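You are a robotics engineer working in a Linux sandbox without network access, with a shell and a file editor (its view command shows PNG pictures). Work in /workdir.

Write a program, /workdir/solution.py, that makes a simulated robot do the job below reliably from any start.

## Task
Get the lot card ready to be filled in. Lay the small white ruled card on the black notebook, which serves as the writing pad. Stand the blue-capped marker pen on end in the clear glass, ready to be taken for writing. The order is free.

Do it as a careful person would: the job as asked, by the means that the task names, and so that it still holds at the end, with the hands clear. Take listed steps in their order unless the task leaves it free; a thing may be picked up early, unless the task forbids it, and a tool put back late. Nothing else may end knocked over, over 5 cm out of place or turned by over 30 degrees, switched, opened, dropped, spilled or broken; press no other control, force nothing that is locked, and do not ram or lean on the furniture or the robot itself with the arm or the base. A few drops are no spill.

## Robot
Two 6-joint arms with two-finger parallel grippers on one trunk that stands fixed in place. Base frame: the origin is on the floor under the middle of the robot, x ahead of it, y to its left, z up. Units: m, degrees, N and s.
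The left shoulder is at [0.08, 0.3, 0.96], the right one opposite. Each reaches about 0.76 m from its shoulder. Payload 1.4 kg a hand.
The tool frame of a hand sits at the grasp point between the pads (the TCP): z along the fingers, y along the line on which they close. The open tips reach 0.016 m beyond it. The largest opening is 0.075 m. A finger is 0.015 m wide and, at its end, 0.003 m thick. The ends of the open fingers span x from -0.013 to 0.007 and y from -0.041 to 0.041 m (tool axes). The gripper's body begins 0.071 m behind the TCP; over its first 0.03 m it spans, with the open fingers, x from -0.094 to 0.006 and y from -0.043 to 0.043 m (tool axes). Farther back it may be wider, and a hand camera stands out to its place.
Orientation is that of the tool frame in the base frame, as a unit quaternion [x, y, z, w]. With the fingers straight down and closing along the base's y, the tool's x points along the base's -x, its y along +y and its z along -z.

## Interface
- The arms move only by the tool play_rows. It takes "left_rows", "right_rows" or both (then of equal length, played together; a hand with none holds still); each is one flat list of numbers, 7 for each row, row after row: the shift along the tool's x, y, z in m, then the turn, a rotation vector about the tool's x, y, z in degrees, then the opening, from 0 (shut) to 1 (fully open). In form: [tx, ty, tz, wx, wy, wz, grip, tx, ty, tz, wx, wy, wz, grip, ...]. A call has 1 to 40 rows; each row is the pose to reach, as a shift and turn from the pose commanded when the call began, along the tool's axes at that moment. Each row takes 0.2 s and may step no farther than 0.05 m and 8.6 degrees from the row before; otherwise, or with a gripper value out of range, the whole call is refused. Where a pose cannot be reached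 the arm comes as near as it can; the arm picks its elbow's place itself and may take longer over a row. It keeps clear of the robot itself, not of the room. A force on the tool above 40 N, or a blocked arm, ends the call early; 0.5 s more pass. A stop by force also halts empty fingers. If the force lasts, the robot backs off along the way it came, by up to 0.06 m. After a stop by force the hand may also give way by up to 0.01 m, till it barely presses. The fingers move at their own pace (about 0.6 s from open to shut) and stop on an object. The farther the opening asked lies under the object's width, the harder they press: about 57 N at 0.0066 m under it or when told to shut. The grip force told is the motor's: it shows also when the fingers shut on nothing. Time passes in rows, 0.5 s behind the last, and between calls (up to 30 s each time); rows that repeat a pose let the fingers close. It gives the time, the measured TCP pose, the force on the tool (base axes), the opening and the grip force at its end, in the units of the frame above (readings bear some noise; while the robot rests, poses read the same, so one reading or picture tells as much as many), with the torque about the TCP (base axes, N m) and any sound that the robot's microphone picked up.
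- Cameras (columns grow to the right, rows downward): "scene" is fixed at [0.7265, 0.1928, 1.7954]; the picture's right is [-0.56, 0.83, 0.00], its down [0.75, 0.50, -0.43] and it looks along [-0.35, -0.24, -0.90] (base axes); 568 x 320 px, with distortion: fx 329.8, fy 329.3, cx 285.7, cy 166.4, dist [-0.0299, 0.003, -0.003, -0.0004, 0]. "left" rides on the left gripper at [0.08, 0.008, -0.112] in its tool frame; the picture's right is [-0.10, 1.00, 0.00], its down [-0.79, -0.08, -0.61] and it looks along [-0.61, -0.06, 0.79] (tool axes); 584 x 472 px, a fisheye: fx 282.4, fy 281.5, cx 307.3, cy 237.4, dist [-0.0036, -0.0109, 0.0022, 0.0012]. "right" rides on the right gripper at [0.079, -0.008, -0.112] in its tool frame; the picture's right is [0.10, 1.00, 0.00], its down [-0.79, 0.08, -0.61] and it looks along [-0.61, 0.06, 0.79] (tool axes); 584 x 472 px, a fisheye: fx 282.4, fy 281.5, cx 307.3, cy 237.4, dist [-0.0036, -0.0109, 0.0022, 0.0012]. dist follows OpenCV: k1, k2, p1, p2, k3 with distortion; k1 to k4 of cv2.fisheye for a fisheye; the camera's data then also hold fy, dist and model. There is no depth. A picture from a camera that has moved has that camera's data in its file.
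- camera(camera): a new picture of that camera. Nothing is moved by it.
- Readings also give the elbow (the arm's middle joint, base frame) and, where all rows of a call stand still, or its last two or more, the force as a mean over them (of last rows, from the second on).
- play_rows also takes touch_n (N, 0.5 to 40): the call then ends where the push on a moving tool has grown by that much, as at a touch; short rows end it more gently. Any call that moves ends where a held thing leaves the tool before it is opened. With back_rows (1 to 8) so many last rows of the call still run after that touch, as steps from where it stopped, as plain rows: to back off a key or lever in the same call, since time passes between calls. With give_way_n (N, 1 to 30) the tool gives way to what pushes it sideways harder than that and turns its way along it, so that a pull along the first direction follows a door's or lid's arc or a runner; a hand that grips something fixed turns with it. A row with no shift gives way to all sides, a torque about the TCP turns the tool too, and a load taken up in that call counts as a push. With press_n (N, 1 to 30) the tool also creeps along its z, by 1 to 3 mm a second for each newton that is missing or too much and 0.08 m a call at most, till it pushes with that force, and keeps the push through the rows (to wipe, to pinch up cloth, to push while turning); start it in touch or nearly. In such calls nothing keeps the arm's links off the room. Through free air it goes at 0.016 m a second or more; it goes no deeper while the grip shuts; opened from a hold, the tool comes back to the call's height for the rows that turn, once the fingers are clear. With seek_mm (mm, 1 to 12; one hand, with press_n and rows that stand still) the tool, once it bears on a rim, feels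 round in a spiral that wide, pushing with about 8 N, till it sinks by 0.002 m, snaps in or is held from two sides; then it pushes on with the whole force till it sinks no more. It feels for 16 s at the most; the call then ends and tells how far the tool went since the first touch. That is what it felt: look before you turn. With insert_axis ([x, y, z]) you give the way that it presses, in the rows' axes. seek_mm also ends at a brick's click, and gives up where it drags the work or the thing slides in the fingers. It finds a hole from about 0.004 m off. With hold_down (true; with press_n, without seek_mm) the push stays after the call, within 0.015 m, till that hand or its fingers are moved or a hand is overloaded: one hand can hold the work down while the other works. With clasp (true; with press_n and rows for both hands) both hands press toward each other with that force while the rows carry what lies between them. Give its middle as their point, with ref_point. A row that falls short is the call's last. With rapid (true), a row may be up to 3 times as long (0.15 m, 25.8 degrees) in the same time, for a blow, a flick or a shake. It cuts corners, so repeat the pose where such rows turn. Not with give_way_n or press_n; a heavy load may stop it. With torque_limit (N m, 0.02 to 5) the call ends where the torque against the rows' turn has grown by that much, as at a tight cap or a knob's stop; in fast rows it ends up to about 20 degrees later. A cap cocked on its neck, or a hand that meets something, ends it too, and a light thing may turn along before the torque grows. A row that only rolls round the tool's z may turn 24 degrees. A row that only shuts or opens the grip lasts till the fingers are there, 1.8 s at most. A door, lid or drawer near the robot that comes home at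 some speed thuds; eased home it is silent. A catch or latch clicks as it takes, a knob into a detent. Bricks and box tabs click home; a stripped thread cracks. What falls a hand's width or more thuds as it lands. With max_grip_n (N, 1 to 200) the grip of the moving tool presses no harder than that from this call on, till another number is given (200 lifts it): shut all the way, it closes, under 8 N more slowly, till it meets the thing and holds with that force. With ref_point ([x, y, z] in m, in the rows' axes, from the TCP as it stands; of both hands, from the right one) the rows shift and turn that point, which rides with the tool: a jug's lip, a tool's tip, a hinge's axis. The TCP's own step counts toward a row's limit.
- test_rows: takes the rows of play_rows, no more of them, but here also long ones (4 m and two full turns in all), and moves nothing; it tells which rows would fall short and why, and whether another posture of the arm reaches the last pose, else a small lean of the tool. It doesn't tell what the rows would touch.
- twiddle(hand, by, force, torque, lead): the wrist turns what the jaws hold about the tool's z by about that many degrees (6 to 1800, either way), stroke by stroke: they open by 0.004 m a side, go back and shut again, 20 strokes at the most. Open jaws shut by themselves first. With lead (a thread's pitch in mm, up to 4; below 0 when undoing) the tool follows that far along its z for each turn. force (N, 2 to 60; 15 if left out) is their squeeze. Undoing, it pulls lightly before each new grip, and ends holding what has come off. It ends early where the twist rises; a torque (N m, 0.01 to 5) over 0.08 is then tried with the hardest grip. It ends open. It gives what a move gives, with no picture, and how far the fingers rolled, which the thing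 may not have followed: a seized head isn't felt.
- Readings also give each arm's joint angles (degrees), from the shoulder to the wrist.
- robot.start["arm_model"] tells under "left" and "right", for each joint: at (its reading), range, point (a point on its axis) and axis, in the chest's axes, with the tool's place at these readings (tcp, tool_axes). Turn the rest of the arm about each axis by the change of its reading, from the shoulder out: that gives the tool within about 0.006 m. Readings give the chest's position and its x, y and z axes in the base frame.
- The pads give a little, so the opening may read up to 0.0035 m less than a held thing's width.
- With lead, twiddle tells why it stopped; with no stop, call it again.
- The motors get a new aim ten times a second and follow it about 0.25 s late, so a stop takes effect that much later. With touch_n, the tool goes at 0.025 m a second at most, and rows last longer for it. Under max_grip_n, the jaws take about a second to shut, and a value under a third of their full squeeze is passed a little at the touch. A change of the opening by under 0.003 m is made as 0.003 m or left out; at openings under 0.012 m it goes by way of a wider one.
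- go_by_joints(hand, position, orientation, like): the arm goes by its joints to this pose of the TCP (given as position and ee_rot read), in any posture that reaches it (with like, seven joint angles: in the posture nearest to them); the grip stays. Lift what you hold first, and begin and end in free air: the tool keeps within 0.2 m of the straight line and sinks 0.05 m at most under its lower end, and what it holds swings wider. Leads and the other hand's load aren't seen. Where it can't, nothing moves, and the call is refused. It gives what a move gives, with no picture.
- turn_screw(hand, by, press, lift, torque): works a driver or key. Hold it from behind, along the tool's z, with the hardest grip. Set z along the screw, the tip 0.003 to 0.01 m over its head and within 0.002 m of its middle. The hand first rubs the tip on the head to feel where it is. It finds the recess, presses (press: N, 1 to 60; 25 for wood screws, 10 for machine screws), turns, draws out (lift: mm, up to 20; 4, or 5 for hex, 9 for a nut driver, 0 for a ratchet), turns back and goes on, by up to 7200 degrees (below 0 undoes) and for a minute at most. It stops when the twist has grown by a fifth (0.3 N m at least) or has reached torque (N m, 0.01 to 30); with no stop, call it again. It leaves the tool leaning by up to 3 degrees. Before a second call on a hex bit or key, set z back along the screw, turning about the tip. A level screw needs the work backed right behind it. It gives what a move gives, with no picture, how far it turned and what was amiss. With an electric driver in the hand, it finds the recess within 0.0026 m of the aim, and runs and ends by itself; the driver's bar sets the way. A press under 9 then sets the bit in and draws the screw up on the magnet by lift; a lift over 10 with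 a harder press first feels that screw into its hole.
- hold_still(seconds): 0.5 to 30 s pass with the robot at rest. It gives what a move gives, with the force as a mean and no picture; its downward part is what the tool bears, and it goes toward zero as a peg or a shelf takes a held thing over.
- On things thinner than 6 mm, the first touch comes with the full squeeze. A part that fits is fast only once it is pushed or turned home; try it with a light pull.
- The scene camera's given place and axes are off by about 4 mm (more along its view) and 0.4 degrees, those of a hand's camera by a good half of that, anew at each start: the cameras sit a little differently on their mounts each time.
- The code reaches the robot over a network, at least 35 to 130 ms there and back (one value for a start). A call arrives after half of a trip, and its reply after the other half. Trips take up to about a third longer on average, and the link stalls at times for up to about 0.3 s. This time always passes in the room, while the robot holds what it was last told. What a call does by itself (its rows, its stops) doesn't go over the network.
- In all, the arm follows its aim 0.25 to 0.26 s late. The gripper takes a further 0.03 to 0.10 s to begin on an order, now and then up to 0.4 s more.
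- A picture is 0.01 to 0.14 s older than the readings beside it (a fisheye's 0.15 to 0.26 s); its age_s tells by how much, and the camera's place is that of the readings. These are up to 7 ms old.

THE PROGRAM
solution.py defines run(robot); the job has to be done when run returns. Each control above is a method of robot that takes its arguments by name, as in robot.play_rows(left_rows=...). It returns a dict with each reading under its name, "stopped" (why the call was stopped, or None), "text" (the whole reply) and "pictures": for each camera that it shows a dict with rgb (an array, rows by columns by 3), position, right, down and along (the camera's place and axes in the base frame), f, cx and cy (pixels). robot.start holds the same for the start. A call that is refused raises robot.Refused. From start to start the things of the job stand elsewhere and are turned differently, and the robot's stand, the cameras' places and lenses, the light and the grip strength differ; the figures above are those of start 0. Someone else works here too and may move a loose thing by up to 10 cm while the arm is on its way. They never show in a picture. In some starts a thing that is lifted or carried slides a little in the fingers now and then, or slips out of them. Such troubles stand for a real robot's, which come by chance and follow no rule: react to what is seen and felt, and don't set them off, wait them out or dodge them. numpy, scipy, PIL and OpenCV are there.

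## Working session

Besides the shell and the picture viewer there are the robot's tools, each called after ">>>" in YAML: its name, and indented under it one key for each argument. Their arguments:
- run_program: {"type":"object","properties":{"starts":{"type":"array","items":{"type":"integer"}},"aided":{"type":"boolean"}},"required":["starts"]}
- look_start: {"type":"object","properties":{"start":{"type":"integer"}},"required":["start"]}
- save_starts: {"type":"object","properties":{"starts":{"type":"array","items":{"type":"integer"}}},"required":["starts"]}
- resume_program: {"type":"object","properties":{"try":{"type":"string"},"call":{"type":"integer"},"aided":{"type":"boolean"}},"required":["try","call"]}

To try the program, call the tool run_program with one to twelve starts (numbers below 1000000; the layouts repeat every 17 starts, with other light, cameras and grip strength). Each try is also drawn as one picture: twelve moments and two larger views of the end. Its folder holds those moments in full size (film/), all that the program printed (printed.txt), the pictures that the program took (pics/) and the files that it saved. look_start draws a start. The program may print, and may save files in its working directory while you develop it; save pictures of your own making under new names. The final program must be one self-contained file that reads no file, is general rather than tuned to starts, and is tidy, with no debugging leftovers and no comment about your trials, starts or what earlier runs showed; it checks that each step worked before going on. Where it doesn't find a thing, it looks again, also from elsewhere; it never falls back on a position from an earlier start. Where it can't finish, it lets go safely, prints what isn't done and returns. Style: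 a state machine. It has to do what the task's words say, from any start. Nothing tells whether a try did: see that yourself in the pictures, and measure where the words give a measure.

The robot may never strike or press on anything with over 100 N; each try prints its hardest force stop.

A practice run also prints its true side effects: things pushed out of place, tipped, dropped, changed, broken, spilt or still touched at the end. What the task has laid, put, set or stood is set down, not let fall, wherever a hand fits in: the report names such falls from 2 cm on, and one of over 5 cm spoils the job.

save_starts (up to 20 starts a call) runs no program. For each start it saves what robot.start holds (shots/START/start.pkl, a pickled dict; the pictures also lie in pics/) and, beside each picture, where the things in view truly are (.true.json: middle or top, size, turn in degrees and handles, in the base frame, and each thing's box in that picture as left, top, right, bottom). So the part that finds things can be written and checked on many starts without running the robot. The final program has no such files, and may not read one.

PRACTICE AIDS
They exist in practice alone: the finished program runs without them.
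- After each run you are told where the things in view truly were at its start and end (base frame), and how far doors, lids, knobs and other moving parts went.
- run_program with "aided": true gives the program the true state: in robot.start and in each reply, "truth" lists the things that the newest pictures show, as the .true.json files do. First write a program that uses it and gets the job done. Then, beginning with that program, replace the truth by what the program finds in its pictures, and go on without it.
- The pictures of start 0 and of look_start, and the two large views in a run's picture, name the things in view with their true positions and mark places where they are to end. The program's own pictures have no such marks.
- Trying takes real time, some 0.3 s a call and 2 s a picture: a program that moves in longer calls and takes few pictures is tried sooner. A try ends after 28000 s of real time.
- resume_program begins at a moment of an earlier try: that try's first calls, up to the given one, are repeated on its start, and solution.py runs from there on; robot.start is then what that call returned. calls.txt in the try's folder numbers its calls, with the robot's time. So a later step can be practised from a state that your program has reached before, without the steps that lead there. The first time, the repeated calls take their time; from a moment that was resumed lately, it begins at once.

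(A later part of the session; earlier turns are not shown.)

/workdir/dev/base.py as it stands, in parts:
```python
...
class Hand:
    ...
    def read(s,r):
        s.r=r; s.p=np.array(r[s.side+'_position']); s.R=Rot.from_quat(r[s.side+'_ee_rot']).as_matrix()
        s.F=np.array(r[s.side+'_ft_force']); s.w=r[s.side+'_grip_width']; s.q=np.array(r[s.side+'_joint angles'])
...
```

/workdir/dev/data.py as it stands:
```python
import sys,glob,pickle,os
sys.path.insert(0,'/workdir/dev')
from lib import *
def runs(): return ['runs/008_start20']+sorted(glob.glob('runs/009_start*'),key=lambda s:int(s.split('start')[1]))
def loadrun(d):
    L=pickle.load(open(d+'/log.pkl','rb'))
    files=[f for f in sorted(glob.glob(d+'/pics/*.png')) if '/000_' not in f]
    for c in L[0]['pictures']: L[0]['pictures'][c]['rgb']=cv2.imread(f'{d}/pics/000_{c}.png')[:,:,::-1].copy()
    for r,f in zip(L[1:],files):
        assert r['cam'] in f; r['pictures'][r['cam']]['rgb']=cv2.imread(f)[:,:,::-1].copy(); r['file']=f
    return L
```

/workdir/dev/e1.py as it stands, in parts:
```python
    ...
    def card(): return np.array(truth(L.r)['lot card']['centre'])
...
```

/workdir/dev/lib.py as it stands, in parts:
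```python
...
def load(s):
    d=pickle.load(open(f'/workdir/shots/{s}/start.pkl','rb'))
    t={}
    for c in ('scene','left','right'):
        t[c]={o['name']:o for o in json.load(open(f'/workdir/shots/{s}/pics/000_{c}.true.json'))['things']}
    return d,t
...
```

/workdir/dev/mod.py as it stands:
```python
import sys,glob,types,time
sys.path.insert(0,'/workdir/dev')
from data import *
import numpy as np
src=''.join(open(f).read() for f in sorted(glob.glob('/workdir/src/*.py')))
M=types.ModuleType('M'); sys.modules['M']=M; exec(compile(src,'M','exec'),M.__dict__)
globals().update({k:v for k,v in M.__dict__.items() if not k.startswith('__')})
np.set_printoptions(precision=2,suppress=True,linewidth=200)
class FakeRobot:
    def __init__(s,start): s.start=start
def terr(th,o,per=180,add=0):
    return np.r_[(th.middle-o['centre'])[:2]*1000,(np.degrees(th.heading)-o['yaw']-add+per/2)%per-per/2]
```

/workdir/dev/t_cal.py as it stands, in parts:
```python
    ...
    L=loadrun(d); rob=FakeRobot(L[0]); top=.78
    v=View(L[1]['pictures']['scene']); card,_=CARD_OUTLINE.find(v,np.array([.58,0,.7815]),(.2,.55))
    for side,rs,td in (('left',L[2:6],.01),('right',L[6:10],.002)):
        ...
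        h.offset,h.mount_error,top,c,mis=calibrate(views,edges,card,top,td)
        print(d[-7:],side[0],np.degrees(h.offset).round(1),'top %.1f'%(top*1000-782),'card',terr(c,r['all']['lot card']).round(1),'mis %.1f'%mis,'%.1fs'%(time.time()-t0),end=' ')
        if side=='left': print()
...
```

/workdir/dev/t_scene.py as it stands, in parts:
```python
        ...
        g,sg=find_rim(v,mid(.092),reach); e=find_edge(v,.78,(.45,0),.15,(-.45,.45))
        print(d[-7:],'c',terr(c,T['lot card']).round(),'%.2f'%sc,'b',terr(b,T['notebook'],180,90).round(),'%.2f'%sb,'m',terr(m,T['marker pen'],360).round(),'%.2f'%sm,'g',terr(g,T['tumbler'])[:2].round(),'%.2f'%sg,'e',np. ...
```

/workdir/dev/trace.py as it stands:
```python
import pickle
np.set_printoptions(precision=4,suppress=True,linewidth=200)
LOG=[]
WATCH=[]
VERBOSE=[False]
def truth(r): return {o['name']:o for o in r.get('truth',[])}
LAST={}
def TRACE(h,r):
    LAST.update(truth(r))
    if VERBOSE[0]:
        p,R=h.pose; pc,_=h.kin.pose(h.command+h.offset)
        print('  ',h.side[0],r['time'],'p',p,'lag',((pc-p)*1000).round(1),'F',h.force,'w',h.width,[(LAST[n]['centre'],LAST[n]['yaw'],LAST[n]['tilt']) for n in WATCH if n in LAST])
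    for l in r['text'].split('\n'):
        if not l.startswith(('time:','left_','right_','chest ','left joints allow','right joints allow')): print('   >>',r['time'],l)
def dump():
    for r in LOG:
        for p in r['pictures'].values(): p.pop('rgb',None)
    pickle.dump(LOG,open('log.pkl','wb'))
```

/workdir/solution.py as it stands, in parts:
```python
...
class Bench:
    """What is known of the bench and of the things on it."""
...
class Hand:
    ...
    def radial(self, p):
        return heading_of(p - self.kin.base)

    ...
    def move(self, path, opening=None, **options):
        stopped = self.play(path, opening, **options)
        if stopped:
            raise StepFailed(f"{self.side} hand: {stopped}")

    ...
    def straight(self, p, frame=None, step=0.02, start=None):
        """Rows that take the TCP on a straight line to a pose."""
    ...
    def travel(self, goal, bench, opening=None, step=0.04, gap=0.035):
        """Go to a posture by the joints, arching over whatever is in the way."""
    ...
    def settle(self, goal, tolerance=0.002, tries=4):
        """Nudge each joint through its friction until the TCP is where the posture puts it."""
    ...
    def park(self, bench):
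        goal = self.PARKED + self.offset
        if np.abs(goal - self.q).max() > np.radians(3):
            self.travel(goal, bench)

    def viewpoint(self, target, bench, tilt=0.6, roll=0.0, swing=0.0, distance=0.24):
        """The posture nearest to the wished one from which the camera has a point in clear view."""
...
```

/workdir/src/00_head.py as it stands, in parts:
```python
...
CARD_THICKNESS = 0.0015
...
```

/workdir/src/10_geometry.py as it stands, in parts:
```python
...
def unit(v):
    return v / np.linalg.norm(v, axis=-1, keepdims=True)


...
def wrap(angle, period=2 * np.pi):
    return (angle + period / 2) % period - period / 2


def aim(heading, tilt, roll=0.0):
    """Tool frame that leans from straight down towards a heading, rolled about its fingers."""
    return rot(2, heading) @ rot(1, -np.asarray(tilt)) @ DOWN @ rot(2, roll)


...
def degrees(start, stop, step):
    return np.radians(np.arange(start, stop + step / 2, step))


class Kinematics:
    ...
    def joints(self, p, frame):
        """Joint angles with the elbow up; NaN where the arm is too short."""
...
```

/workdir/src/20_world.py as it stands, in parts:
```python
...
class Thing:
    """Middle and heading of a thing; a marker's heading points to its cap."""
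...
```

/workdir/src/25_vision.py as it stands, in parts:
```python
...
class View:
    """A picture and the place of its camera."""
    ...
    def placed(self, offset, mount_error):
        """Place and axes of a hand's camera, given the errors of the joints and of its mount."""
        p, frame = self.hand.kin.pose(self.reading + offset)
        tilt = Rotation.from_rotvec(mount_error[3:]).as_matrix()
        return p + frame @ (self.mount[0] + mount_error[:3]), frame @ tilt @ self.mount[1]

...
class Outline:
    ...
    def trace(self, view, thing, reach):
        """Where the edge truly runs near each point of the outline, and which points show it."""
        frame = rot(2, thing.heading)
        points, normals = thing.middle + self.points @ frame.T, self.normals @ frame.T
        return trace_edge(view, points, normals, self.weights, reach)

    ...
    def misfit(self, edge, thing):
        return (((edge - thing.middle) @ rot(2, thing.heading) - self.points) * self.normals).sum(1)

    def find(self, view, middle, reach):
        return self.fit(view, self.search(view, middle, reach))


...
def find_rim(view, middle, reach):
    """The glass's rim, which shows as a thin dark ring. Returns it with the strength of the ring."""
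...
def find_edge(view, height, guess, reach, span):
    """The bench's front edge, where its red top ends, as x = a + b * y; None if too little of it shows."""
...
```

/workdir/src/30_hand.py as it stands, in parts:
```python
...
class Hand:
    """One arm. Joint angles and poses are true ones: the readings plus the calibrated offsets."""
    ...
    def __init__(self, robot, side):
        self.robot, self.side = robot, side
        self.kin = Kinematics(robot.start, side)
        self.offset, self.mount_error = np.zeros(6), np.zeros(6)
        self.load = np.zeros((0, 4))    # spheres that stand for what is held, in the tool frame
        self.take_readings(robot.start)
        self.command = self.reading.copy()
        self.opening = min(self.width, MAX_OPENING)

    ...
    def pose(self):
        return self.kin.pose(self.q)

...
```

```bash
cd /workdir && cat > dev/t_true.py <<'E'
from mod import *
def cal_true(views,sightings,card,sq=3):
    doubt = np.r_[np.full(6, np.radians(sq)), np.full(3, 0.002), np.full(3, np.radians(0.25)),0.0003, 0.0003, np.radians(0.3), .0003, 0.0005, np.full(6 * len(views), np.radians(0.2))]
    def unpack(scaled):
        x = scaled * doubt
        middle = np.r_[card.middle[:2] + x[12:14], .782 + x[15] + CARD_THICKNESS]
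        places = [view.placed(x[:6] + slack, x[6:12]) for view, slack in zip(views, x[17:].reshape(-1, 6))]
        return Thing(middle, card.heading + x[14]), places, x[16]
    def residuals(scaled):
        guess, places, blur = unpack(scaled)
        parts = [scaled]
        for (position, frame), (ray, found) in zip(places, rays):
            way = ray @ frame.T
            edge = position + way * (guess.middle[2] - position[2]) / way[:, 2:]
            parts.append(np.arcsinh((CARD_OUTLINE.misfit(edge, guess)[found] - blur) / 0.0003))
        return np.concatenate(parts)
    scaled = np.zeros(len(doubt))
    for reach in (0.016, 0.008, 0.003):
        edges = [CARD_OUTLINE.trace(view, seen, reach) for view, seen in zip(views, sightings)]
        rays = [(unit((edge - view.position) @ view.frame), found) for view, (edge, found) in zip(views, edges)]
        fit = least_squares(residuals, scaled, max_nfev=30); scaled = fit.x
        guess, places, _ = unpack(scaled); sightings = [guess] * len(views)
        for view, place in zip(views, places): view.position, view.frame = place
    return scaled*doubt
out={}
for d in runs():
    L=loadrun(d); rob=FakeRobot(L[0])
    for side,rs in (('left',L[2:6]),('right',L[6:10])):
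        if d.endswith('12') and side=='right': continue
        o=rs[0]['all']['lot card']; card=Thing(np.array(o['centre']),np.radians(o['yaw']))
        h=Hand(rob,side); views=[];edges=[]
        for r in rs:
            h.reading=r['q']; v=View(r['pictures'][side],h); c,s=CARD_OUTLINE.find(v,card.middle,.06)
            if abs(wrap(c.heading-card.heading))>1.57: c.heading+=np.pi
            views.append(v); edges.append(c)
        x=cal_true(views,edges,card); out[d,side]=x
        tips=[(h.kin.pose(v.reading+x[:6])[0]-h.kin.pose(v.reading)[0])*1000 for v in views[:1]]
        q=h.kin.joints(np.array([.5,.1*(1 if side=='left' else -1),.8]),aim(-.4*(1 if side=='left' else -1),.3)); q0=np.radians([0,26.7,93.3,60,90,0])
        print(d[-7:],side[0],np.degrees(x[:6]).round(1),(x[6:9]*1000).round(1),np.degrees(x[9:12]).round(1),'tip',tips[0].round(),((h.kin.pose(q+x[:6])[0]-h.kin.pose(q)[0])*1000).round(),((h.kin.pose(q0+x[:6])[0]-h.kin.pose(q0)[0])*1000).round())
X=np.degrees(np.array([x[:6] for x in out.values()])); print(X.mean(0),X.std(0)); print(np.corrcoef(X.T))
S=np.degrees(np.array([x[17:].reshape(-1,6) for x in out.values()])); print(S.std((0,1)))
pickle.dump(out,open('dev/true_cal.pkl','wb'))
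E
python dev/t_true.py
```

```text
start20 l [ 0.8 -3.6  4.6 -3.8  0.8  0.2] [2.9 1.3 1. ] [-0.  0. -0.] tip [-5. -3. 11.] [-3. -4. 10.] [-4. -3.  1.]
start20 r [ 0.9 -0.6  0.6 -0.   2.2  2.3] [ 1.5 -0.9 -0.4] [-0.3 -0.1  0. ] tip [-4.  2.  2.] [-3.  2.  2.] [-3.  0.  1.]
_start0 l [ 0.2  0.1 -0.3  0.6  0.6  0.7] [-1.8  0.8  0.5] [-0.2  0.1 -0. ] tip [-1.  0. -1.] [-1.  0. -0.] [-1.  0.  1.]
_start0 r [ 0.1 -2.1  3.  -2.3  0.   0.3] [ 2.2 -0.3 -0.5] [-0.1 -0.1  0. ] tip [-1.  0.  5.] [-2. -0.  4.] [-4.  0. -1.]
_start1 l [-1.   0.6 -0.9  2.  -0.9 -1. ] [0.6 0.  0.2] [-0.1  0.1  0. ] tip [-1.  6. -3.] [-2.  8. -2.] [-5.  4.  1.]
_start1 r [ 0.2  0.3 -0.6  1.5  1.6  2.7] [-1.9  2.5 -0.4] [ 0.1 -0.2 -0.1] tip [-2. -3. -1.] [-3. -2. -0.] [-3. -2.  2.]
_start2 l [ 0.6 -1.4  1.6 -1.5  1.3  1.2] [0.7 0.9 0.6] [ 0.  -0.2 -0. ] tip [-2. -1.  4.] [-0. -2.  5.] [-0. -1.  1.]
_start2 r [ 0.8 -0.7  1.1 -1.2  1.4 -0.9] [-0.8 -0.4  0.6] [-0.  -0.1  0. ] tip [-1.  3.  3.] [-0.  2.  1.] [-0. -0. -1.]
_start4 l [ 0.1  0.1 -0.1  0.7  1.1  0.2] [ 0.3 -0.2  0.3] [-0.1 -0.1  0. ] tip [-1.  3. -1.] [-1.  3. -1.] [-2.  2.  0.]
_start4 r [ 0.8  0.4 -0.5  0.2  2.1  2.9] [-4.2  1.9  2.1] [ 0. -0. -0.] tip [-2.  4. -2.] [-1.  3. -1.] [ 1.  1. -1.]
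_start5 l [-0.7  1.1 -1.   1.8 -1.2 -2.1] [-0.6 -0.3  2.1] [ 0. -0.  0.] tip [-1.  7. -8.] [-2.  6. -5.] [-3.  2. -1.]
_start5 r [-0.  -2.7  3.7 -4.  -1.3  4.4] [ 0.9 -0.4  1. ] [-0.2 -0.1  0. ] tip [-2.  7.  9.] [-0.  8.  7.] [ 0.  7. -1.]
_start6 l [-0.4  1.1 -1.2  2.1 -0.3 -5.4] [-1.2 -2.1  0.5] [-0.3  0.   0.1] tip [ 1.  7. -5.] [-2.  8. -4.] [-3.  5.  0.]
_start6 r [ 0.2  0.2 -0.2  0.8  1.8  3. ] [ 1.2 -0.4  0.5] [ 0.  -0.1  0. ] tip [-1. -2. -2.] [-2. -2. -1.] [-2. -2.  0.]
_start7 l [-0.4  1.3 -1.1  1.6  0.3 -1. ] [ 1.8 -0.2  1.8] [0.  0.1 0. ] tip [ 1.  5. -6.] [-1.  6. -6.] [-2.  4. -2.]
_start7 r [ 2.  -0.3  0.1 -1.   3.8 -0.4] [ 0.8 -2.2  0. ] [ 0.1 -0.3  0.1] tip [-2.  8.  4.] [2. 7. 3.] [4. 1. 1.]
start10 l [-0.   1.  -1.2  1.8  0.7 -2.3] [-1.8 -0.6  1.9] [-0.4 -0.1  0. ] tip [-1.  5. -5.] [-1.  5. -3.] [-2.  4.  0.]
start10 r [-1.1  2.2 -3.   4.8 -1.  -0.1] [-2.8  0.8  5.1] [ 0.2  0.1 -0. ] tip [ -1. -11. -13.] [ -6. -10.  -6.] [-7. -4.  2.]
start11 l [ 1.2 -1.9  2.2 -2.   2.5  0.6] [2.2 1.7 0.8] [ 0.1  0.1 -0.1] tip [-3. -3.  7.] [-0. -4.  7.] [-1. -0.  2.]
start11 r [ 0.6 -0.1  0.   0.9  1.9  0.5] [-0.1 -1.6  1.1] [-0.1 -0.   0.1] tip [-3. -1. -2.] [-3. -2.  0.] [-4. -2.  1.]
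start12 l [ 0.3 -0.9  1.4 -1.2  0.5 -1.2] [2.9 2.1 0.4] [-0.  -0.1 -0.1] tip [-0. -1.  2.] [-1. -0.  1.] [-1.  0. -1.]
start13 l [ 0.7 -3.9  4.  -3.8 -0.2  3.4] [ 1.   3.6 -0.8] [ 0.2 -0.3 -0.1] tip [-7. -7. 13.] [ -1. -10.  15.] [-1. -7.  4.]
start13 r [ 0.3 -0.8  1.3 -1.4  0.4 -0.5] [-0.1  0.5  0.3] [-0.1  0.1 -0. ] tip [-1.  1.  2.] [0. 1. 1.] [ 0.  0. -1.]
start16 l [-0.8 -0.4  0.7 -0.3 -0.5  3.9] [ 1.2 -1.4 -0.1] [-0.  -0.3  0. ] tip [-2.  2. -1.] [-1.  2. -0.] [-2. -0. -1.]
start16 r [ 0.1  2.5 -2.8  3.2  3.3 -1.7] [-3.8  2.7  0.8] [ 0.   0.1 -0.1] tip [  5.  -9. -10.] [ -0. -11.  -9.] [ -2. -10.  -1.]
[ 0.22 -0.33  0.46 -0.03  0.84  0.37] [0.7  1.57 1.91 2.18 1.34 2.21]
[[ 1.   -0.49  0.45 -0.56  0.77  0.2 ]
 [-0.49  1.   -0.99  0.96  0.08 -0.47]
 [ 0.45 -0.99  1.   -0.97 -0.11  0.44]
 [-0.56  0.96 -0.97  1.   -0.   -0.44]
 [ 0.77  0.08 -0.11 -0.    1.    0.05]
 [ 0.2  -0.47  0.44 -0.44  0.05  1.  ]]
[0.14 0.09 0.09 0.08 0.07 0.1 ]
```

```bash
cd /workdir && cat > src/27_calib.py <<'E'


def calibrate(hand, views, sightings, card, top, top_doubt):
    """Fit the errors of an arm's joint readings and camera mount to several views of the card.

    Returns these errors, the height of the bench, the card and the misfit that is left (1 is usual)."""
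    doubt = np.r_[np.full(6, np.radians(3)), np.full(3, 0.002), np.full(3, np.radians(0.25)),
                  0.007, 0.007, np.radians(0.7), top_doubt, 0.0005, np.full(6 * len(views), np.radians(0.2))]

    def unpack(scaled):
        x = scaled * doubt
        middle = np.r_[card.middle[:2] + x[12:14], top + x[15] + CARD_THICKNESS]
        places = [view.placed(x[:6] + slack, x[6:12]) for view, slack in zip(views, x[17:].reshape(-1, 6))]
        return Thing(middle, card.heading + x[14]), places, x[16]

    def residuals(scaled):
        guess, places, blur = unpack(scaled)
        tips = hand.kin.pose(hand.home + np.outer([0, 1], scaled[:6] * doubt[:6]))[0]
        parts = [scaled, (tips[1] - tips[0]) / [0.003, 0.004, 0.002]]
        for (position, frame), (ray, found) in zip(places, rays):
            way = ray @ frame.T
            edge = position + way * (guess.middle[2] - position[2]) / way[:, 2:]
            parts.append(np.arcsinh((CARD_OUTLINE.misfit(edge, guess)[found] - blur) / 0.0003))
        return np.concatenate(parts)

    scaled = np.zeros(len(doubt))
    for reach in (0.016, 0.008, 0.003):
        edges = [CARD_OUTLINE.trace(view, seen, reach) for view, seen in zip(views, sightings)]
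        rays = [(unit((edge - view.position) @ view.frame), found) for view, (edge, found) in zip(views, edges)]
        fit = least_squares(residuals, scaled, max_nfev=20)
        scaled = fit.x
        guess, places, _ = unpack(scaled)
        sightings = [guess] * len(views)
        for view, place in zip(views, places):
            view.position, view.frame = place
    x = scaled * doubt
    return x[:6], x[6:12], top + x[15], guess, (np.sqrt(np.mean(np.sort(scaled[17:] ** 2)[-6:])), min(f.sum() for _,f in rays))
E
sed -i 's/        self.command = self.reading.copy()\n        self.opening/XX/' src/30_hand.py
python - <<'E'
s=open('/workdir/src/30_hand.py').read()
s=s.replace("""        self.command = self.reading.copy()
        self.opening = min""","""        self.home, self.command = self.reading.copy(), self.reading.copy()
        self.opening = min""")
open('/workdir/src/30_hand.py','w').write(s)
E
cat > dev/t_cal.py <<'E'
from mod import *
TC=pickle.load(open('dev/true_cal.pkl','rb'))
DATA={d:loadrun(d) for d in runs()}
def go(sub,verbose=False):
  E=[]
  for d,L in DATA.items():
    rob=FakeRobot(L[0]); top=.78
    v=View(L[1]['pictures']['scene']); card,_=CARD_OUTLINE.find(v,np.array([.58,0,.7815]),(.2,.55))
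    for side,rs,td in (('left',L[2:6],.01),('right',L[6:10],.002)):
        if (d,side) not in TC: continue
        h=Hand(rob,side); views=[];edges=[]; t0=time.time()
        for r in [rs[i] for i in sub]:
            h.reading=r['q']; v=View(r['pictures'][side],h); c,s=CARD_OUTLINE.find(v,card.middle,.06)
            if abs(wrap(c.heading-card.heading))>1.57: c.heading+=np.pi
            views.append(v); edges.append(c)
        h.offset,h.mount_error,top,c,mis=calibrate(h,views,edges,card,top,td)
        do=h.offset-TC[d,side][:6]; sg=1 if side=='left' else -1
        q=h.kin.joints(np.array([.52,.1*sg,.8]),aim(-.4*sg,.5)); a,b=h.kin.pose(q+h.offset),h.kin.pose(q+TC[d,side][:6])
        e=np.r_[top*1000-782,terr(c,r['all']['lot card']),(a[0]-b[0])*1000,(a[0]-b[0])[2]*1000-(top*1000-782),np.degrees(Rotation.from_matrix(a[1]@b[1].T).magnitude())]; E.append(e)
        if verbose: print(d[-7:],side[0],np.degrees(do).round(1),e.round(1),'mis %.1f %d'%mis,end=' ')
        if side=='left' and verbose: print()
    if verbose and (d,'right') in TC:
        r=L[10]; h.reading=r['q']; v=View(r['pictures'][side],h); m,s=MARKER_OUTLINE.find(v,np.r_[r['all']['marker pen']['centre'][:2],top+.009],.12)
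        print('m',terr(m,r['all']['marker pen'],360).round(1),'%.2f'%s,end=' ')
        r=L[11]; h.reading=r['q']; v=View(r['pictures'][side],h); m,s=find_rim(v,np.r_[r['all']['tumbler']['centre'][:2],top+.092],.12)
        print('g',terr(m,r['all']['tumbler'])[:2].round(1),'%.2f'%s)
  print(sub,'rms',np.sqrt((np.array(E)**2).mean(0)),'max',np.abs(E).max(0))
go([0,1,2,3],True)
for sub in ([0,1,3],[0,1,2],[1,2],[0,2],[0]): go(sub)
E
python dev/t_cal.py
```

```text
start20 l [-0.1  1.4 -2.3  0.8  0.3  0.3] [ 2.1  8.9 -1.9  0.3  7.6 -1.5 -0.4 -2.4  0.6] mis 0.6 24 
start20 r [-0.4  0.1 -0.1 -0.3 -0.5 -0.7] [ 1.3  1.6 -0.7  0.8  1.9 -1.4 -0.2 -1.5  0.5] mis 0.5 24 m [ 3.1 -1.4  0.8] 0.68 g [-4. -3.] 0.73
_start0 l [ 0.   0.1  0.1 -0.1 -0.1 -0.1] [-0.9 -1.1 -0.3 -0.2 -0.5 -0.2 -1.  -0.2  0.2] mis 0.4 18 
_start0 r [-0.2  0.7 -1.2  0.4 -0.1 -0.2] [-0.6  5.1  0.6  0.6  4.1  0.  -0.2  0.4  0.1] mis 0.4 23 m [ 0.5 -0.2  0.5] 1.00 g [-11.  -6.] 0.26
_start1 l [ 0.6  0.7 -0.8  0.2  0.5  0.8] [-0.6 -0.6 -4.2  0.7  0.  -5.1 -2.  -1.4  0.3] mis 0.6 19 
_start1 r [ 0.3  0.3  0.  -0.2  0.1  0.2] [-2.3 -2.2  1.6 -0.1 -1.   2.4 -2.5 -0.2  0.1] mis 0.9 21 m [-2.  -4.4 -1.3] 0.95 g [-4.  0.] 0.57
_start2 l [-0.4  0.4 -0.4 -0.1 -0.3 -0.3] [-0.4  3.   1.5 -0.   2.7  2.  -1.1 -0.7  0.1] mis 0.5 24 
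_start2 r [-0.1  0.3 -0.5  0.2 -0.1 -0.1] [-0.1  2.8  1.4  0.4  2.   0.3  0.3  0.4  0.1] mis 0.5 22 m [ 0.8 -3.   0.1] 1.00 g [-2. -2.] 0.86
_start4 l [ 0.6  0.3 -0.1  0.   0.3  0.6] [-1.7 -2.4 -3.3  0.1 -2.  -3.8 -1.8 -0.   0.2] mis 0.6 18 
_start4 r [-0.2 -0.7  1.2 -0.5 -0.3 -0.4] [-0.7 -2.4 -2.7  0.5 -2.7 -2.2  0.   0.7  0.3] mis 0.7 22 m [-1.3 -3.7  1.8] 0.86 g [-6. -2.] 0.97
_start5 l [ 0.5  0.1 -0.1  0.1  0.4  0.5] [-0.2 -3.  -2.9  0.8 -1.2 -3.4 -0.1  0.1  0.2] mis 0.9 23 
_start5 r [-1.3  0.9 -1.8  0.3 -1.  -1. ] [ 1.7 14.5 -4.   0.8 10.2 -5.7  1.4 -0.2  0.7] mis 1.1 24 m [16.2 -5.3  0.4] 0.91 g [6. 1.] 0.47
_start6 l [ 1.  -0.2  0.6 -0.1  0.7  1. ] [-2.2 -6.2 -3.6  0.6 -5.2 -5.8 -0.7  1.5  0.4] mis 0.9 20 
_start6 r [ 0.3  0.   0.2 -0.3 -0.2 -0.2] [-1.5 -2.3  2.9  0.7 -1.2  2.6 -0.9  0.6  0.5] mis 0.5 20 m [-2.6 -0.6  0.7] 0.91 g [-6. -3.] 0.71
_start7 l [ 1.  -0.1 -0.3  0.6  0.7  1.1] [ 2.6 -4.6 -5.4  0.7 -3.2 -7.2  1.8 -0.9  0.4] mis 0.7 18 
_start7 r [-0.8 -0.8  1.1 -0.4 -0.7 -1. ] [ 1.7  1.7 -5.4  0.9 -0.  -6.2  1.5 -0.2  0.5] mis 0.6 22 m [ 3.5 -4.1  0.5] 0.95 g [ 1. -3.] 0.77
start10 l [ 0.4 -0.4  0.9 -0.3  0.2  0.2] [-1.9 -4.9 -2.   0.2 -4.  -2.1 -0.6  1.4  0.2] mis 0.7 21 
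start10 r [ 1.   0.2  0.3 -0.4  0.5  0.5] [-2.2 -8.9  5.6 -0.3 -3.9  6.5 -3.1 -0.9  0.5] mis 1.1 17 m [-3.2  3.   0.7] 0.73 g [-9. -5.] 0.73
start11 l [-0.6  0.6 -0.8 -0.2 -0.7 -0.7] [-0.7  6.8  1.  -0.6  5.1  2.1 -1.  -0.3  0.5] mis 0.5 23 
start11 r [ 0.3  0.3 -0.3 -0.1  0.1  0.1] [-0.9 -1.9  2.7  0.2  0.1  2.8 -1.2 -0.3  0.2] mis 0.6 24 m [-2.9 -0.9  0.9] 0.50 g [-5. -3.] 0.85
start12 l [-0.1  0.3 -0.9  0.4 -0.1 -0.2] [ 2.4  3.  -1.3 -0.5  2.7 -0.6  1.4 -1.   0.2] mis 0.5 22 
start13 l [-1.6  1.7 -1.5 -0.5 -1.  -1.1] [-2.4 12.9  5.2 -0.3 10.9  8.6 -5.2 -2.8  0.4] mis 0.8 24 
start13 r [-0.1  0.3 -0.5  0.1 -0.   0.1] [-1.4  3.   0.6 -0.2  1.9 -0.2 -0.4  1.   0.2] mis 0.4 21 m [ 2.8 -1.3 -0.2] 0.95 g [-2. -2.] 0.81
start16 l [-0.3  0.1  0.1 -0.2 -0.1 -0. ] [-2.7  1.6  1.9  0.1  0.9  2.  -1.1  1.6  0.2] mis 0.7 21 
start16 r [ 1.3 -0.3  1.  -0.4  0.3  1.1] [ -1.1 -10.7  -0.6  -0.1  -7.6   9.1  -2.1  -1.    0.3] mis 1.5 9 m [-11.7  -1.8  -2.4] 0.95 g [-13.  -6.] 0.41
[0, 1, 2, 3] rms [1.65 5.94 3.01 0.51 4.43 4.26 1.7  1.12 0.36] max [ 2.72 14.47  5.58  0.89 10.85  9.12  5.23  2.82  0.68]
[0, 1, 3] rms [1.82 4.04 3.56 0.49 3.33 4.02 1.61 1.51 0.51] max [ 3.94  9.83  7.42  0.92  9.39 10.58  3.94  3.32  0.9 ]
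[0, 1, 2] rms [1.78 4.96 3.55 0.49 3.86 4.79 1.59 1.64 0.44] max [ 3.67 11.16  7.52  0.94 10.24  9.59  5.02  4.32  1.06]
[1, 2] rms [2.23 4.28 3.33 0.46 3.27 4.96 1.54 2.2  0.48] max [4.18 9.61 6.55 0.92 8.69 9.98 4.45 6.5  1.04]
[0, 2] rms [1.68 5.08 5.02 0.61 3.48 5.09 1.57 2.13 1.74] max [ 3.57 11.42 14.83  1.16  9.8  10.77  4.81  5.44  8.15]
[0] rms [2.25 3.5  5.42 0.51 2.79 4.59 1.33 1.97 1.55] max [ 4.52  6.81 17.65  0.98  8.03 10.38  2.85  4.86  6.92]
```

```bash
cd /workdir && python - <<'E'
s=open('dev/t_cal.py').read()
s=s.replace("; E.append(e)","; e=np.r_[e,e[4:6]-e[1:3]]; E.append(e)")
s=s[:s.index("go([0,1,2,3],True)")]+'''
base=open('src/27_calib.py').read()
for name,rep in (('base',[]),('edge.6',[('/ 0.0003','/ 0.0006')]),('edge1',[('/ 0.0003','/ 0.001')]),('edge.6 slack.3',[('/ 0.0003','/ 0.0006'),('np.radians(0.2))]','np.radians(0.3))]')]),('edge.6 scene4',[('/ 0.0003','/ 0.0006'),('0.007, 0.007','0.004, 0.004')])):
    t=base
    for a,b in rep: assert a in t; t=t.replace(a,b)
    exec(t,M.__dict__); calibrate=M.calibrate; print(name)
    for sub in ([0,1,2,3],[0,1,3]): go(sub)
'''
open('dev/t_cal2.py','w').write(s)
E
python dev/t_cal2.py
```

```text
base
[0, 1, 2, 3] rms [1.65 5.94 3.01 0.51 4.43 4.26 1.7  1.12 0.36 1.82 2.25] max [ 2.72 14.47  5.58  0.89 10.85  9.12  5.23  2.82  0.68  5.01  9.72]
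[0, 1, 3] rms [1.82 4.04 3.56 0.49 3.33 4.02 1.61 1.51 0.51 1.82 1.11] max [ 3.94  9.83  7.42  0.92  9.39 10.58  3.94  3.32  0.9   6.11  3.16]
edge.6
[0, 1, 2, 3] rms [1.48 5.17 3.1  0.47 3.89 3.96 1.6  1.34 0.36 1.79 1.18] max [ 3.17 11.69  5.99  0.89 10.05  8.41  4.69  3.14  0.69  5.59  3.34]
[0, 1, 3] rms [1.85 3.63 3.64 0.47 3.03 4.01 1.67 1.74 0.51 1.97 0.97] max [ 4.35  8.7   7.37  0.93  8.77 10.05  3.91  3.59  0.81  6.65  2.68]
edge1
[0, 1, 2, 3] rms [1.39 4.37 4.43 0.46 3.62 4.44 1.51 1.52 0.97 1.87 1.33] max [ 3.47 10.91 16.59  0.91  9.5  12.63  4.46  3.37  4.52  6.    3.97]
[0, 1, 3] rms [1.83 3.45 3.78 0.45 2.86 4.08 1.7  1.85 0.52 2.12 0.94] max [4.63 8.08 7.28 0.95 8.32 9.68 3.8  3.71 0.88 7.01 2.4 ]
edge.6 slack.3
[0, 1, 2, 3] rms [1.59 4.89 3.43 0.48 3.54 4.41 1.57 1.55 0.36 2.02 1.33] max [ 3.37 10.97  6.18  0.89  9.4   9.62  4.63  3.59  0.73  6.58  3.66]
[0, 1, 3] rms [1.87 3.6  3.77 0.46 2.9  4.24 1.58 1.79 0.51 2.11 0.98] max [ 4.3   8.56  7.43  0.9   8.39 10.25  3.61  3.98  0.83  7.11  2.82]
edge.6 scene4
[0, 1, 2, 3] rms [1.44 4.69 3.63 0.5  3.55 4.18 1.55 1.39 0.35 1.75 1.12] max [ 2.93 11.38  6.85  0.9   9.78  7.84  4.71  3.39  0.7   5.74  3.07]
[0, 1, 3] rms [1.8  3.77 4.02 0.46 3.   4.34 1.6  1.8  0.49 2.13 1.06] max [4.19 9.17 7.62 0.91 9.   8.74 3.62 3.89 0.79 7.09 2.85]
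```

```bash
cd /workdir && sed -i 's#/ 0.0003))#/ 0.0005))#; s#return x\[:6\], x\[6:12\], top + x\[15\], guess, .*#return x[:6], x[6:12], top + x[15], guess, np.sqrt(np.mean(np.sort(scaled[17:] ** 2)[-6:]))#' src/27_calib.py && cat > dev/job0.py <<'E'


class Job0:
    def __init__(self, robot):
        self.robot = robot
        self.left, self.right = Hand(robot, "left"), Hand(robot, "right")
        self.bench = Bench(edge=(0.4, 0.0))
        self.top_doubt = 0.01

    def picture(self, hand=None):
        name = "scene" if hand is None else hand.side
        r = self.robot.camera(camera=name); LAST.update(truth(r))
        return View(r["pictures"][name], hand)

    def look(self, hand, target, *wish):
        hand.travel(hand.viewpoint(target, self.bench, *wish), self.bench)
        return self.picture(hand)

    def survey(self):
        b = self.bench
        for hand in (self.left, self.right):
            hand.park(b)
        v = self.picture()
        mid = lambda z: np.array([.58, 0, b.top + z]); reach = (.2, .55)
        b.card, _ = CARD_OUTLINE.find(v, mid(.0015), reach); b.book, _ = BOOK_OUTLINE.find(v, mid(.013), reach); b.marker, _ = MARKER_OUTLINE.find(v, mid(.009), reach)
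        b.glass, _ = find_rim(v, mid(.092), reach); b.edge = find_edge(v, b.top, (.45, 0), .15, (-.45, .45))

    def calibrate(self, hand):
        b = self.bench; out = 1 if hand.side == "left" else -1
        views, seen = [], []
        for tilt, roll, swing, distance in ((55, -70, 25, .23), (25, -30, -20, .23), (45, 60, 0, .23)):
            view = self.look(hand, b.card.middle, *np.radians([tilt, roll * out, swing * out]), distance)
            card, share = CARD_OUTLINE.find(view, b.card.middle, 0.06)
            card.heading = b.card.heading + wrap(card.heading - b.card.heading, np.pi)
            views.append(view); seen.append(card)
        hand.offset, hand.mount_error, b.top, b.card, misfit = calibrate(hand, views, seen, b.card, b.top, self.top_doubt)
        self.top_doubt = 0.002
        print(hand.side, np.degrees(hand.offset).round(1), 'top', b.top, 'card', b.card.middle - LAST['lot card']['centre'], misfit)
E
cat > dev/e4.py <<'E'
def run(robot):
    j=Job0(robot); j.survey(); h=j.left; j.calibrate(h); b=j.bench
    v=j.look(h,np.array([b.edge[0],0.1,b.top]),.3,0,0,.2); e=find_edge(v,b.top,b.edge,.03,(0.0,0.2)); print('edge',b.edge,e); b.edge=e
    def lag(): return np.degrees(h.command-h.reading).round(1)
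    for tilt,roll,x,y in ((0,0,.475,-.0+.2),(20,0,.49,.14),(35,0,.52,.14),(35,180,.52,.14)):
        R=aim(h.radial(np.array([x,y,0])),np.radians(tilt),np.radians(roll)*.65); p=np.array([x,y,b.top+.05]); 
        if tilt==0: p[1]=.13
        q=h.kin.joints(p,R); h.travel(q,b,0.0); print('tilt',tilt,roll,'arrive',((h.pose[0]-p)*1000).round(1),lag())
        h.settle(q,.001); print('  settled',((h.pose[0]-p)*1000).round(1),lag())
        for z in (.028,.022,.018,.014,.010,.006,.002):
            p[2]=b.top+z; h.move(h.straight(p,R,.01)); print('   z',z*1000,((h.pose[0]-[x,p[1],b.top])*1000).round(1),lag(),h.force)
        p[2]=b.top+.05; h.move(h.straight(p,R,.02))
    R=aim(-.3,np.radians(10)); 
    for dz in (.008,-.01):
        p=np.array([b.edge[0]-.05,.1,b.top+.05]); h.travel(h.kin.joints(p,R),b); p[2]=b.top+dz; h.move(h.straight(p,R))
        for d in (.035,.025,.02,.015,.01,.005,0,-.005,-.01):
            p[0]=b.edge[0]-d; h.move(h.straight(p,R,.01)); print('   x',-d*1000,((h.pose[0]-[b.edge[0]+.1*b.edge[1],.1,b.top])*1000).round(1),lag(),h.force)
        p[0]=b.edge[0]-.05; h.move(h.straight(p,R)); p[2]=b.top+.05; h.move(h.straight(p,R))
    h.park(b)
E
cat > b.sh <<'E'
#!/bin/sh
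cd /workdir; cat src/[0-3]*.py dev/trace.py "$@" > solution.py; python -m py_compile solution.py
E
chmod +x b.sh; ./b.sh dev/job0.py dev/e4.py
```

```text
(no output)
```

>>> run_program:
  starts: [0]
  aided: true

```text
start 0: the program ran to its end; ended at 116 s after 85 calls; force stops 0; side effects: none; picture: runs/010_start0/film.png
truly, at the start (base frame, m): lot card middle [0.613, 0.03, 0.783], turned -113.0 degrees; notebook middle [0.554, 0.275, 0.788], turned -164.0 degrees; marker pen middle [0.516, -0.134, 0.791], turned -109.0 degrees; tumbler middle [0.481, -0.27, 0.828], turned 128.0 degrees; paper offcut middle [0.752, 0.273, 0.785], turned -90.0 degrees; paper offcut middle [0.763, 0.218, 0.787], turned -89.0 degrees; paper offcut middle [0.773, 0.28, 0.787], turned -90.0 degrees; paper offcut middle [0.77, 0.316, 0.809], turned -99.0 degrees; paper offcut middle [0.766, 0.329, 0.784], turned -90.0 degrees; long paper trimming middle [0.786, 0.26, 0.792], its own corners [[0.718, 0.316, 0.79], [0.75, 0.27, 0.796], [0.86, 0.21, 0.785], [0.729, 0.325, 0.789]], 100% lying open; paper offcut middle [0.784, 0.274, 0.789], turned -89.0 degrees; kitchen scale tare button middle [0.494, 0.685, 0.801], slid to -0.0 (shut 0.0, open 0.002); paper offcut middle [0.801, 0.237, 0.787], turned -90.0 degrees
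truly, at the end (base frame, m): lot card middle [0.613, 0.03, 0.783], turned -113.0 degrees; notebook middle [0.554, 0.275, 0.788], turned -164.0 degrees; marker pen middle [0.516, -0.134, 0.791], turned -109.0 degrees; tumbler middle [0.481, -0.27, 0.828], turned 128.0 degrees; large carrier bag middle [0.575, -0.757, 0.782], its own corners [[0.455, -0.6, 0.782], [0.455, -0.92, 0.782], [0.695, -0.92, 0.782], [0.695, -0.6, 0.784]], 100% lying open
truly, parts that move: kitchen scale tare button slides from 0 (shut) to 2 (open) mm: -0 at the start, -0 to -0 on the way, -0 at the end
  0.  -0.3] [-3.8  1.3  1.7]
   z 18.0 [ 1.1 -0.2 18.7] [-0.2  0.6 -0.1 -0.2  0.2 -0.3] [-3.1  0.3  1.9]
   z 14.0 [ 0.6 -0.3 16.2] [-0.1  0.9  0.4 -0.3  0.  -0.3] [-1.8  0.4  3.3]
   z 10.0 [ 0.3 -0.2 15.3] [-0.   1.3  0.6 -1.   0.3 -0.2] [-1.6  0.4  5.3]
   z 6.0 [ 0.8 -0.  15.5] [ 0.   1.8  0.8 -1.6  0.3 -0. ] [-3.8  1.9  6.9]
   z 2.0 [-0.1 -0.6 15. ] [-0.   2.4  0.8 -2.3  0.   0.1] [-4.1  1.2  9.6]
tilt 35 180 arrive [-1.4  0.2 -2.1] [ 0.1  0.5  0.1  0.2  0.1 -0.3]
  settled [-0.   0.7  0.2] [ 0.  -0.6  0.2 -0.2 -0.2 -0.1]
   z 28.0 [-1.1 -0.6 26.5] [ 0.1  0.5  0.2 -0.  -0.3  0.3] [0.3 0.9 2.2]
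   z 22.0 [-0.9  1.1 19.5] [-0.1  0.4  0.  -0.4 -0.   0.3] [ 1.8 -1.8  0.3]
   z 18.0 [-2.1 -0.2 15.6] [ 0.1  0.5  0.2 -0.9  0.3  0.3] [-1.5  0.3  2.1]
   z 14.0 [-1.5  1.7 14.5] [-0.2  0.9  0.3 -0.8 -0.   0.2] [-1.8  0.4  3. ]
   z 10.0 [-1.1 -0.4 14.2] [-0.   1.4 -0.3 -1.1 -0.4 -0.1] [-7.5  2.6  6.8]
   z 6.0 [ 0.2  1.2 14.2] [-0.2  2.  -0.4 -1.8 -0.5 -0. ] [-9.9  3.2  8.8]
   z 2.0 [ 0.7  0.1 13.8] [-0.1  2.4 -0.1 -1.7 -1.1  0.1] [-10.3   2.3  10.4]
   x -35.0 [-34.   -0.5   8. ] [-0.3  0.4 -0.1  0.  -0.5 -0.4] [-4.3  2.8  0.4]
   x -25.0 [-24.    0.1   8.2] [-0.3  0.4 -0.1 -0.  -0.6 -0.5] [-4.7  1.8 -0.2]
   x -20.0 [-18.7  -0.2   8.4] [-0.3  0.5 -0.1  0.  -0.7 -0.6] [-5.3  2.2  0.3]
   x -15.0 [-15.   -0.3   7.9] [-0.4  0.5 -0.3  0.1 -0.7 -0.6] [-8.5  3.3  0.4]
   x -10.0 [-13.4   0.2   8.2] [-0.4  0.6 -0.4 -0.6 -0.4 -0.6] [-6.   1.7  0.9]
   x -5.0 [-12.9   0.7   8.5] [-0.4  0.7 -0.5 -2.1  0.2 -0.6] [-7.2  2.2  1.4]
   x 0 [-12.6   1.2   8.5] [-0.6  0.7 -0.5 -3.1  0.9 -0.4] [-3.2 -0.7  2.6]
   x 5.0 [-12.2   0.6   9.2] [-0.8  0.9 -0.8 -3.7  1.3 -0.5] [-7.4  1.7  3.1]
   x 10.0 [-12.1   1.2   8.9] [-1.   0.9 -1.  -4.5  1.3 -0.7] [-11.7   3.6   2.5]
   x -35.0 [-35.1   1.   -9.8] [-0.1  0.6 -0.5  0.1 -0.2 -0.1] [-7.9  3.3  1.7]
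   x -25.0 [-25.7   0.7  -9.9] [-0.2  0.5 -0.3 -0.2 -0.2 -0.3] [-4.7  1.4  1.7]
   x -20.0 [-25.7   1.   -9.8] [-0.4  0.6 -0.5 -1.   0.1 -0.4] [-5.7  1.7  1.5]
   x -15.0 [-25.2   1.2  -8.9] [-0.6  0.7 -0.5 -2.6  0.7 -0.3] [-3.8  0.9  2.2]
   x -10.0 [-25.    2.   -8.7] [-0.7  0.9 -0.8 -3.4  0.9 -0.3] [-7.1  0.9  2.7]
   x -5.0 [-25.5   1.9  -8.2] [-0.9  0.8 -0.7 -4.7  1.3 -0.4] [-6.5  0.2  3.9]
   x 0 [-25.1   2.   -7.8] [-0.9  0.9 -0.8 -5.5  1.9 -0.5] [-11.3   2.3   5.4]
   x 5.0 [-24.7   2.4  -7.2] [-1.1  1.2 -1.2 -6.1  2.  -0.6] [-11.    1.6   4.6]
   x 10.0 [-24.9   1.7  -6.9] [-1.3  1.1 -1.1 -7.2  2.4 -0.8] [-12.4   2.    3.9]
```

```bash
cd /workdir && head -24 runs/010_start0/printed.txt
```

```text
left [ 0.4  0.3 -0.3  0.6  0.8  0.9] top 0.7806749711785835 card [-0.0015 -0.0004 -0.0008] 0.5116303687457963
edge (np.float64(0.43963986251061354), np.float64(-0.00042844938591267114)) (np.float64(0.44102920563495024), np.float64(-0.003765174963911344))
tilt 0 0 arrive [-0.6 -1.3  1.7] [-0.4  0.9 -0.6  0.3 -0.3  0.3]
  settled [0.7 0.4 0.4] [-0.3  0.8 -0.2  0.1 -0.2  0.1]
   z 28.0 [-1.4 -0.7 26.3] [ 0.   0.4  0.4 -0.4 -0.1 -0.2] [-11.4   4.4   0.7]
   z 22.0 [-0.3  0.1 22.8] [-0.2  0.6  0.7 -0.6 -0.2  0.1] [-0.1 -0.8  1.9]
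   z 18.0 [-0.4  0.1 18.4] [-0.   0.9  0.1 -0.1  0.1 -0.1] [ 4.7 -2.4  0.3]
   z 14.0 [ 0.1 -0.4 16.1] [ 0.   1.  -0.3 -0.2  0.2  0.3] [-3.8  1.9  1.6]
   z 10.0 [ 0.7  0.1 16. ] [-0.2  1.3 -0.  -0.7 -0.   0.2] [ 2.6 -1.4  3.7]
   z 6.0 [ 0.8  0.  15.9] [-0.   1.8  0.6 -1.2 -0.3  0.2] [ 2.5 -1.6  5.5]
   z 2.0 [ 0.7 -0.2 15.9] [ 0.1  2.1  1.  -1.8 -0.3  0.1] [-7.1  2.3  5.7]
tilt 20 0 arrive [-0.9  2.  -2.2] [-0.1  0.6 -0.1  0.1  0.1 -0.2]
  settled [ 0.9 -0.9  0.6] [ 0.   0.4 -0.8  0.5 -0.2 -0. ]
   z 28.0 [-1.   0.7 27.5] [-0.2  0.5  0.6 -0.8 -0.   0.1] [ 2.4 -2.1  0.5]
   z 22.0 [-1.4 -0.1 21.4] [-0.   0.5  0.6 -0.7 -0.2 -0.2] [-0.2 -0.4  2. ]
   z 18.0 [-0.1  0.9 17.9] [-0.2  0.6  0.5 -0.4 -0.1 -0. ] [ 0.2 -0.5  2. ]
   z 14.0 [-1.   0.3 16.8] [-0.1  1.   0.5 -0.8 -0.4  0.2] [-0.4  0.7  5.1]
   z 10.0 [-0.7  0.8 16.1] [-0.2  1.3  0.7 -1.4 -0.3  0.3] [-0.8  0.8  6.3]
   z 6.0 [-1.1 -0.5 16.1] [-0.2  1.8  1.  -2.1 -0.4  0.3] [-2.7  1.7  8. ]
   z 2.0 [-1.5  0.4 15.6] [-0.3  2.2  1.1 -2.8 -0.4  0.2] [0.5 0.1 9.5]
tilt 35 0 arrive [ 0.9 -0.3  1.1] [-0.2  0.7  0.5 -0.1 -0.2 -0.1]
  settled [ 0.6 -0.1  0.5] [-0.3 -0.5 -0.4 -0.2 -0.3 -0.3]
   z 28.0 [-1.8 -0.4 26.9] [-0.3  0.7 -0.1  0.1 -0.2 -0.3] [ 2.6 -1.   1.5]
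   z 22.0 [-1.9  0.5 19.8] [-0.2  0.5 -0.6 -0.4  0.  -0.3] [-3.8  1.3  1.7]
```

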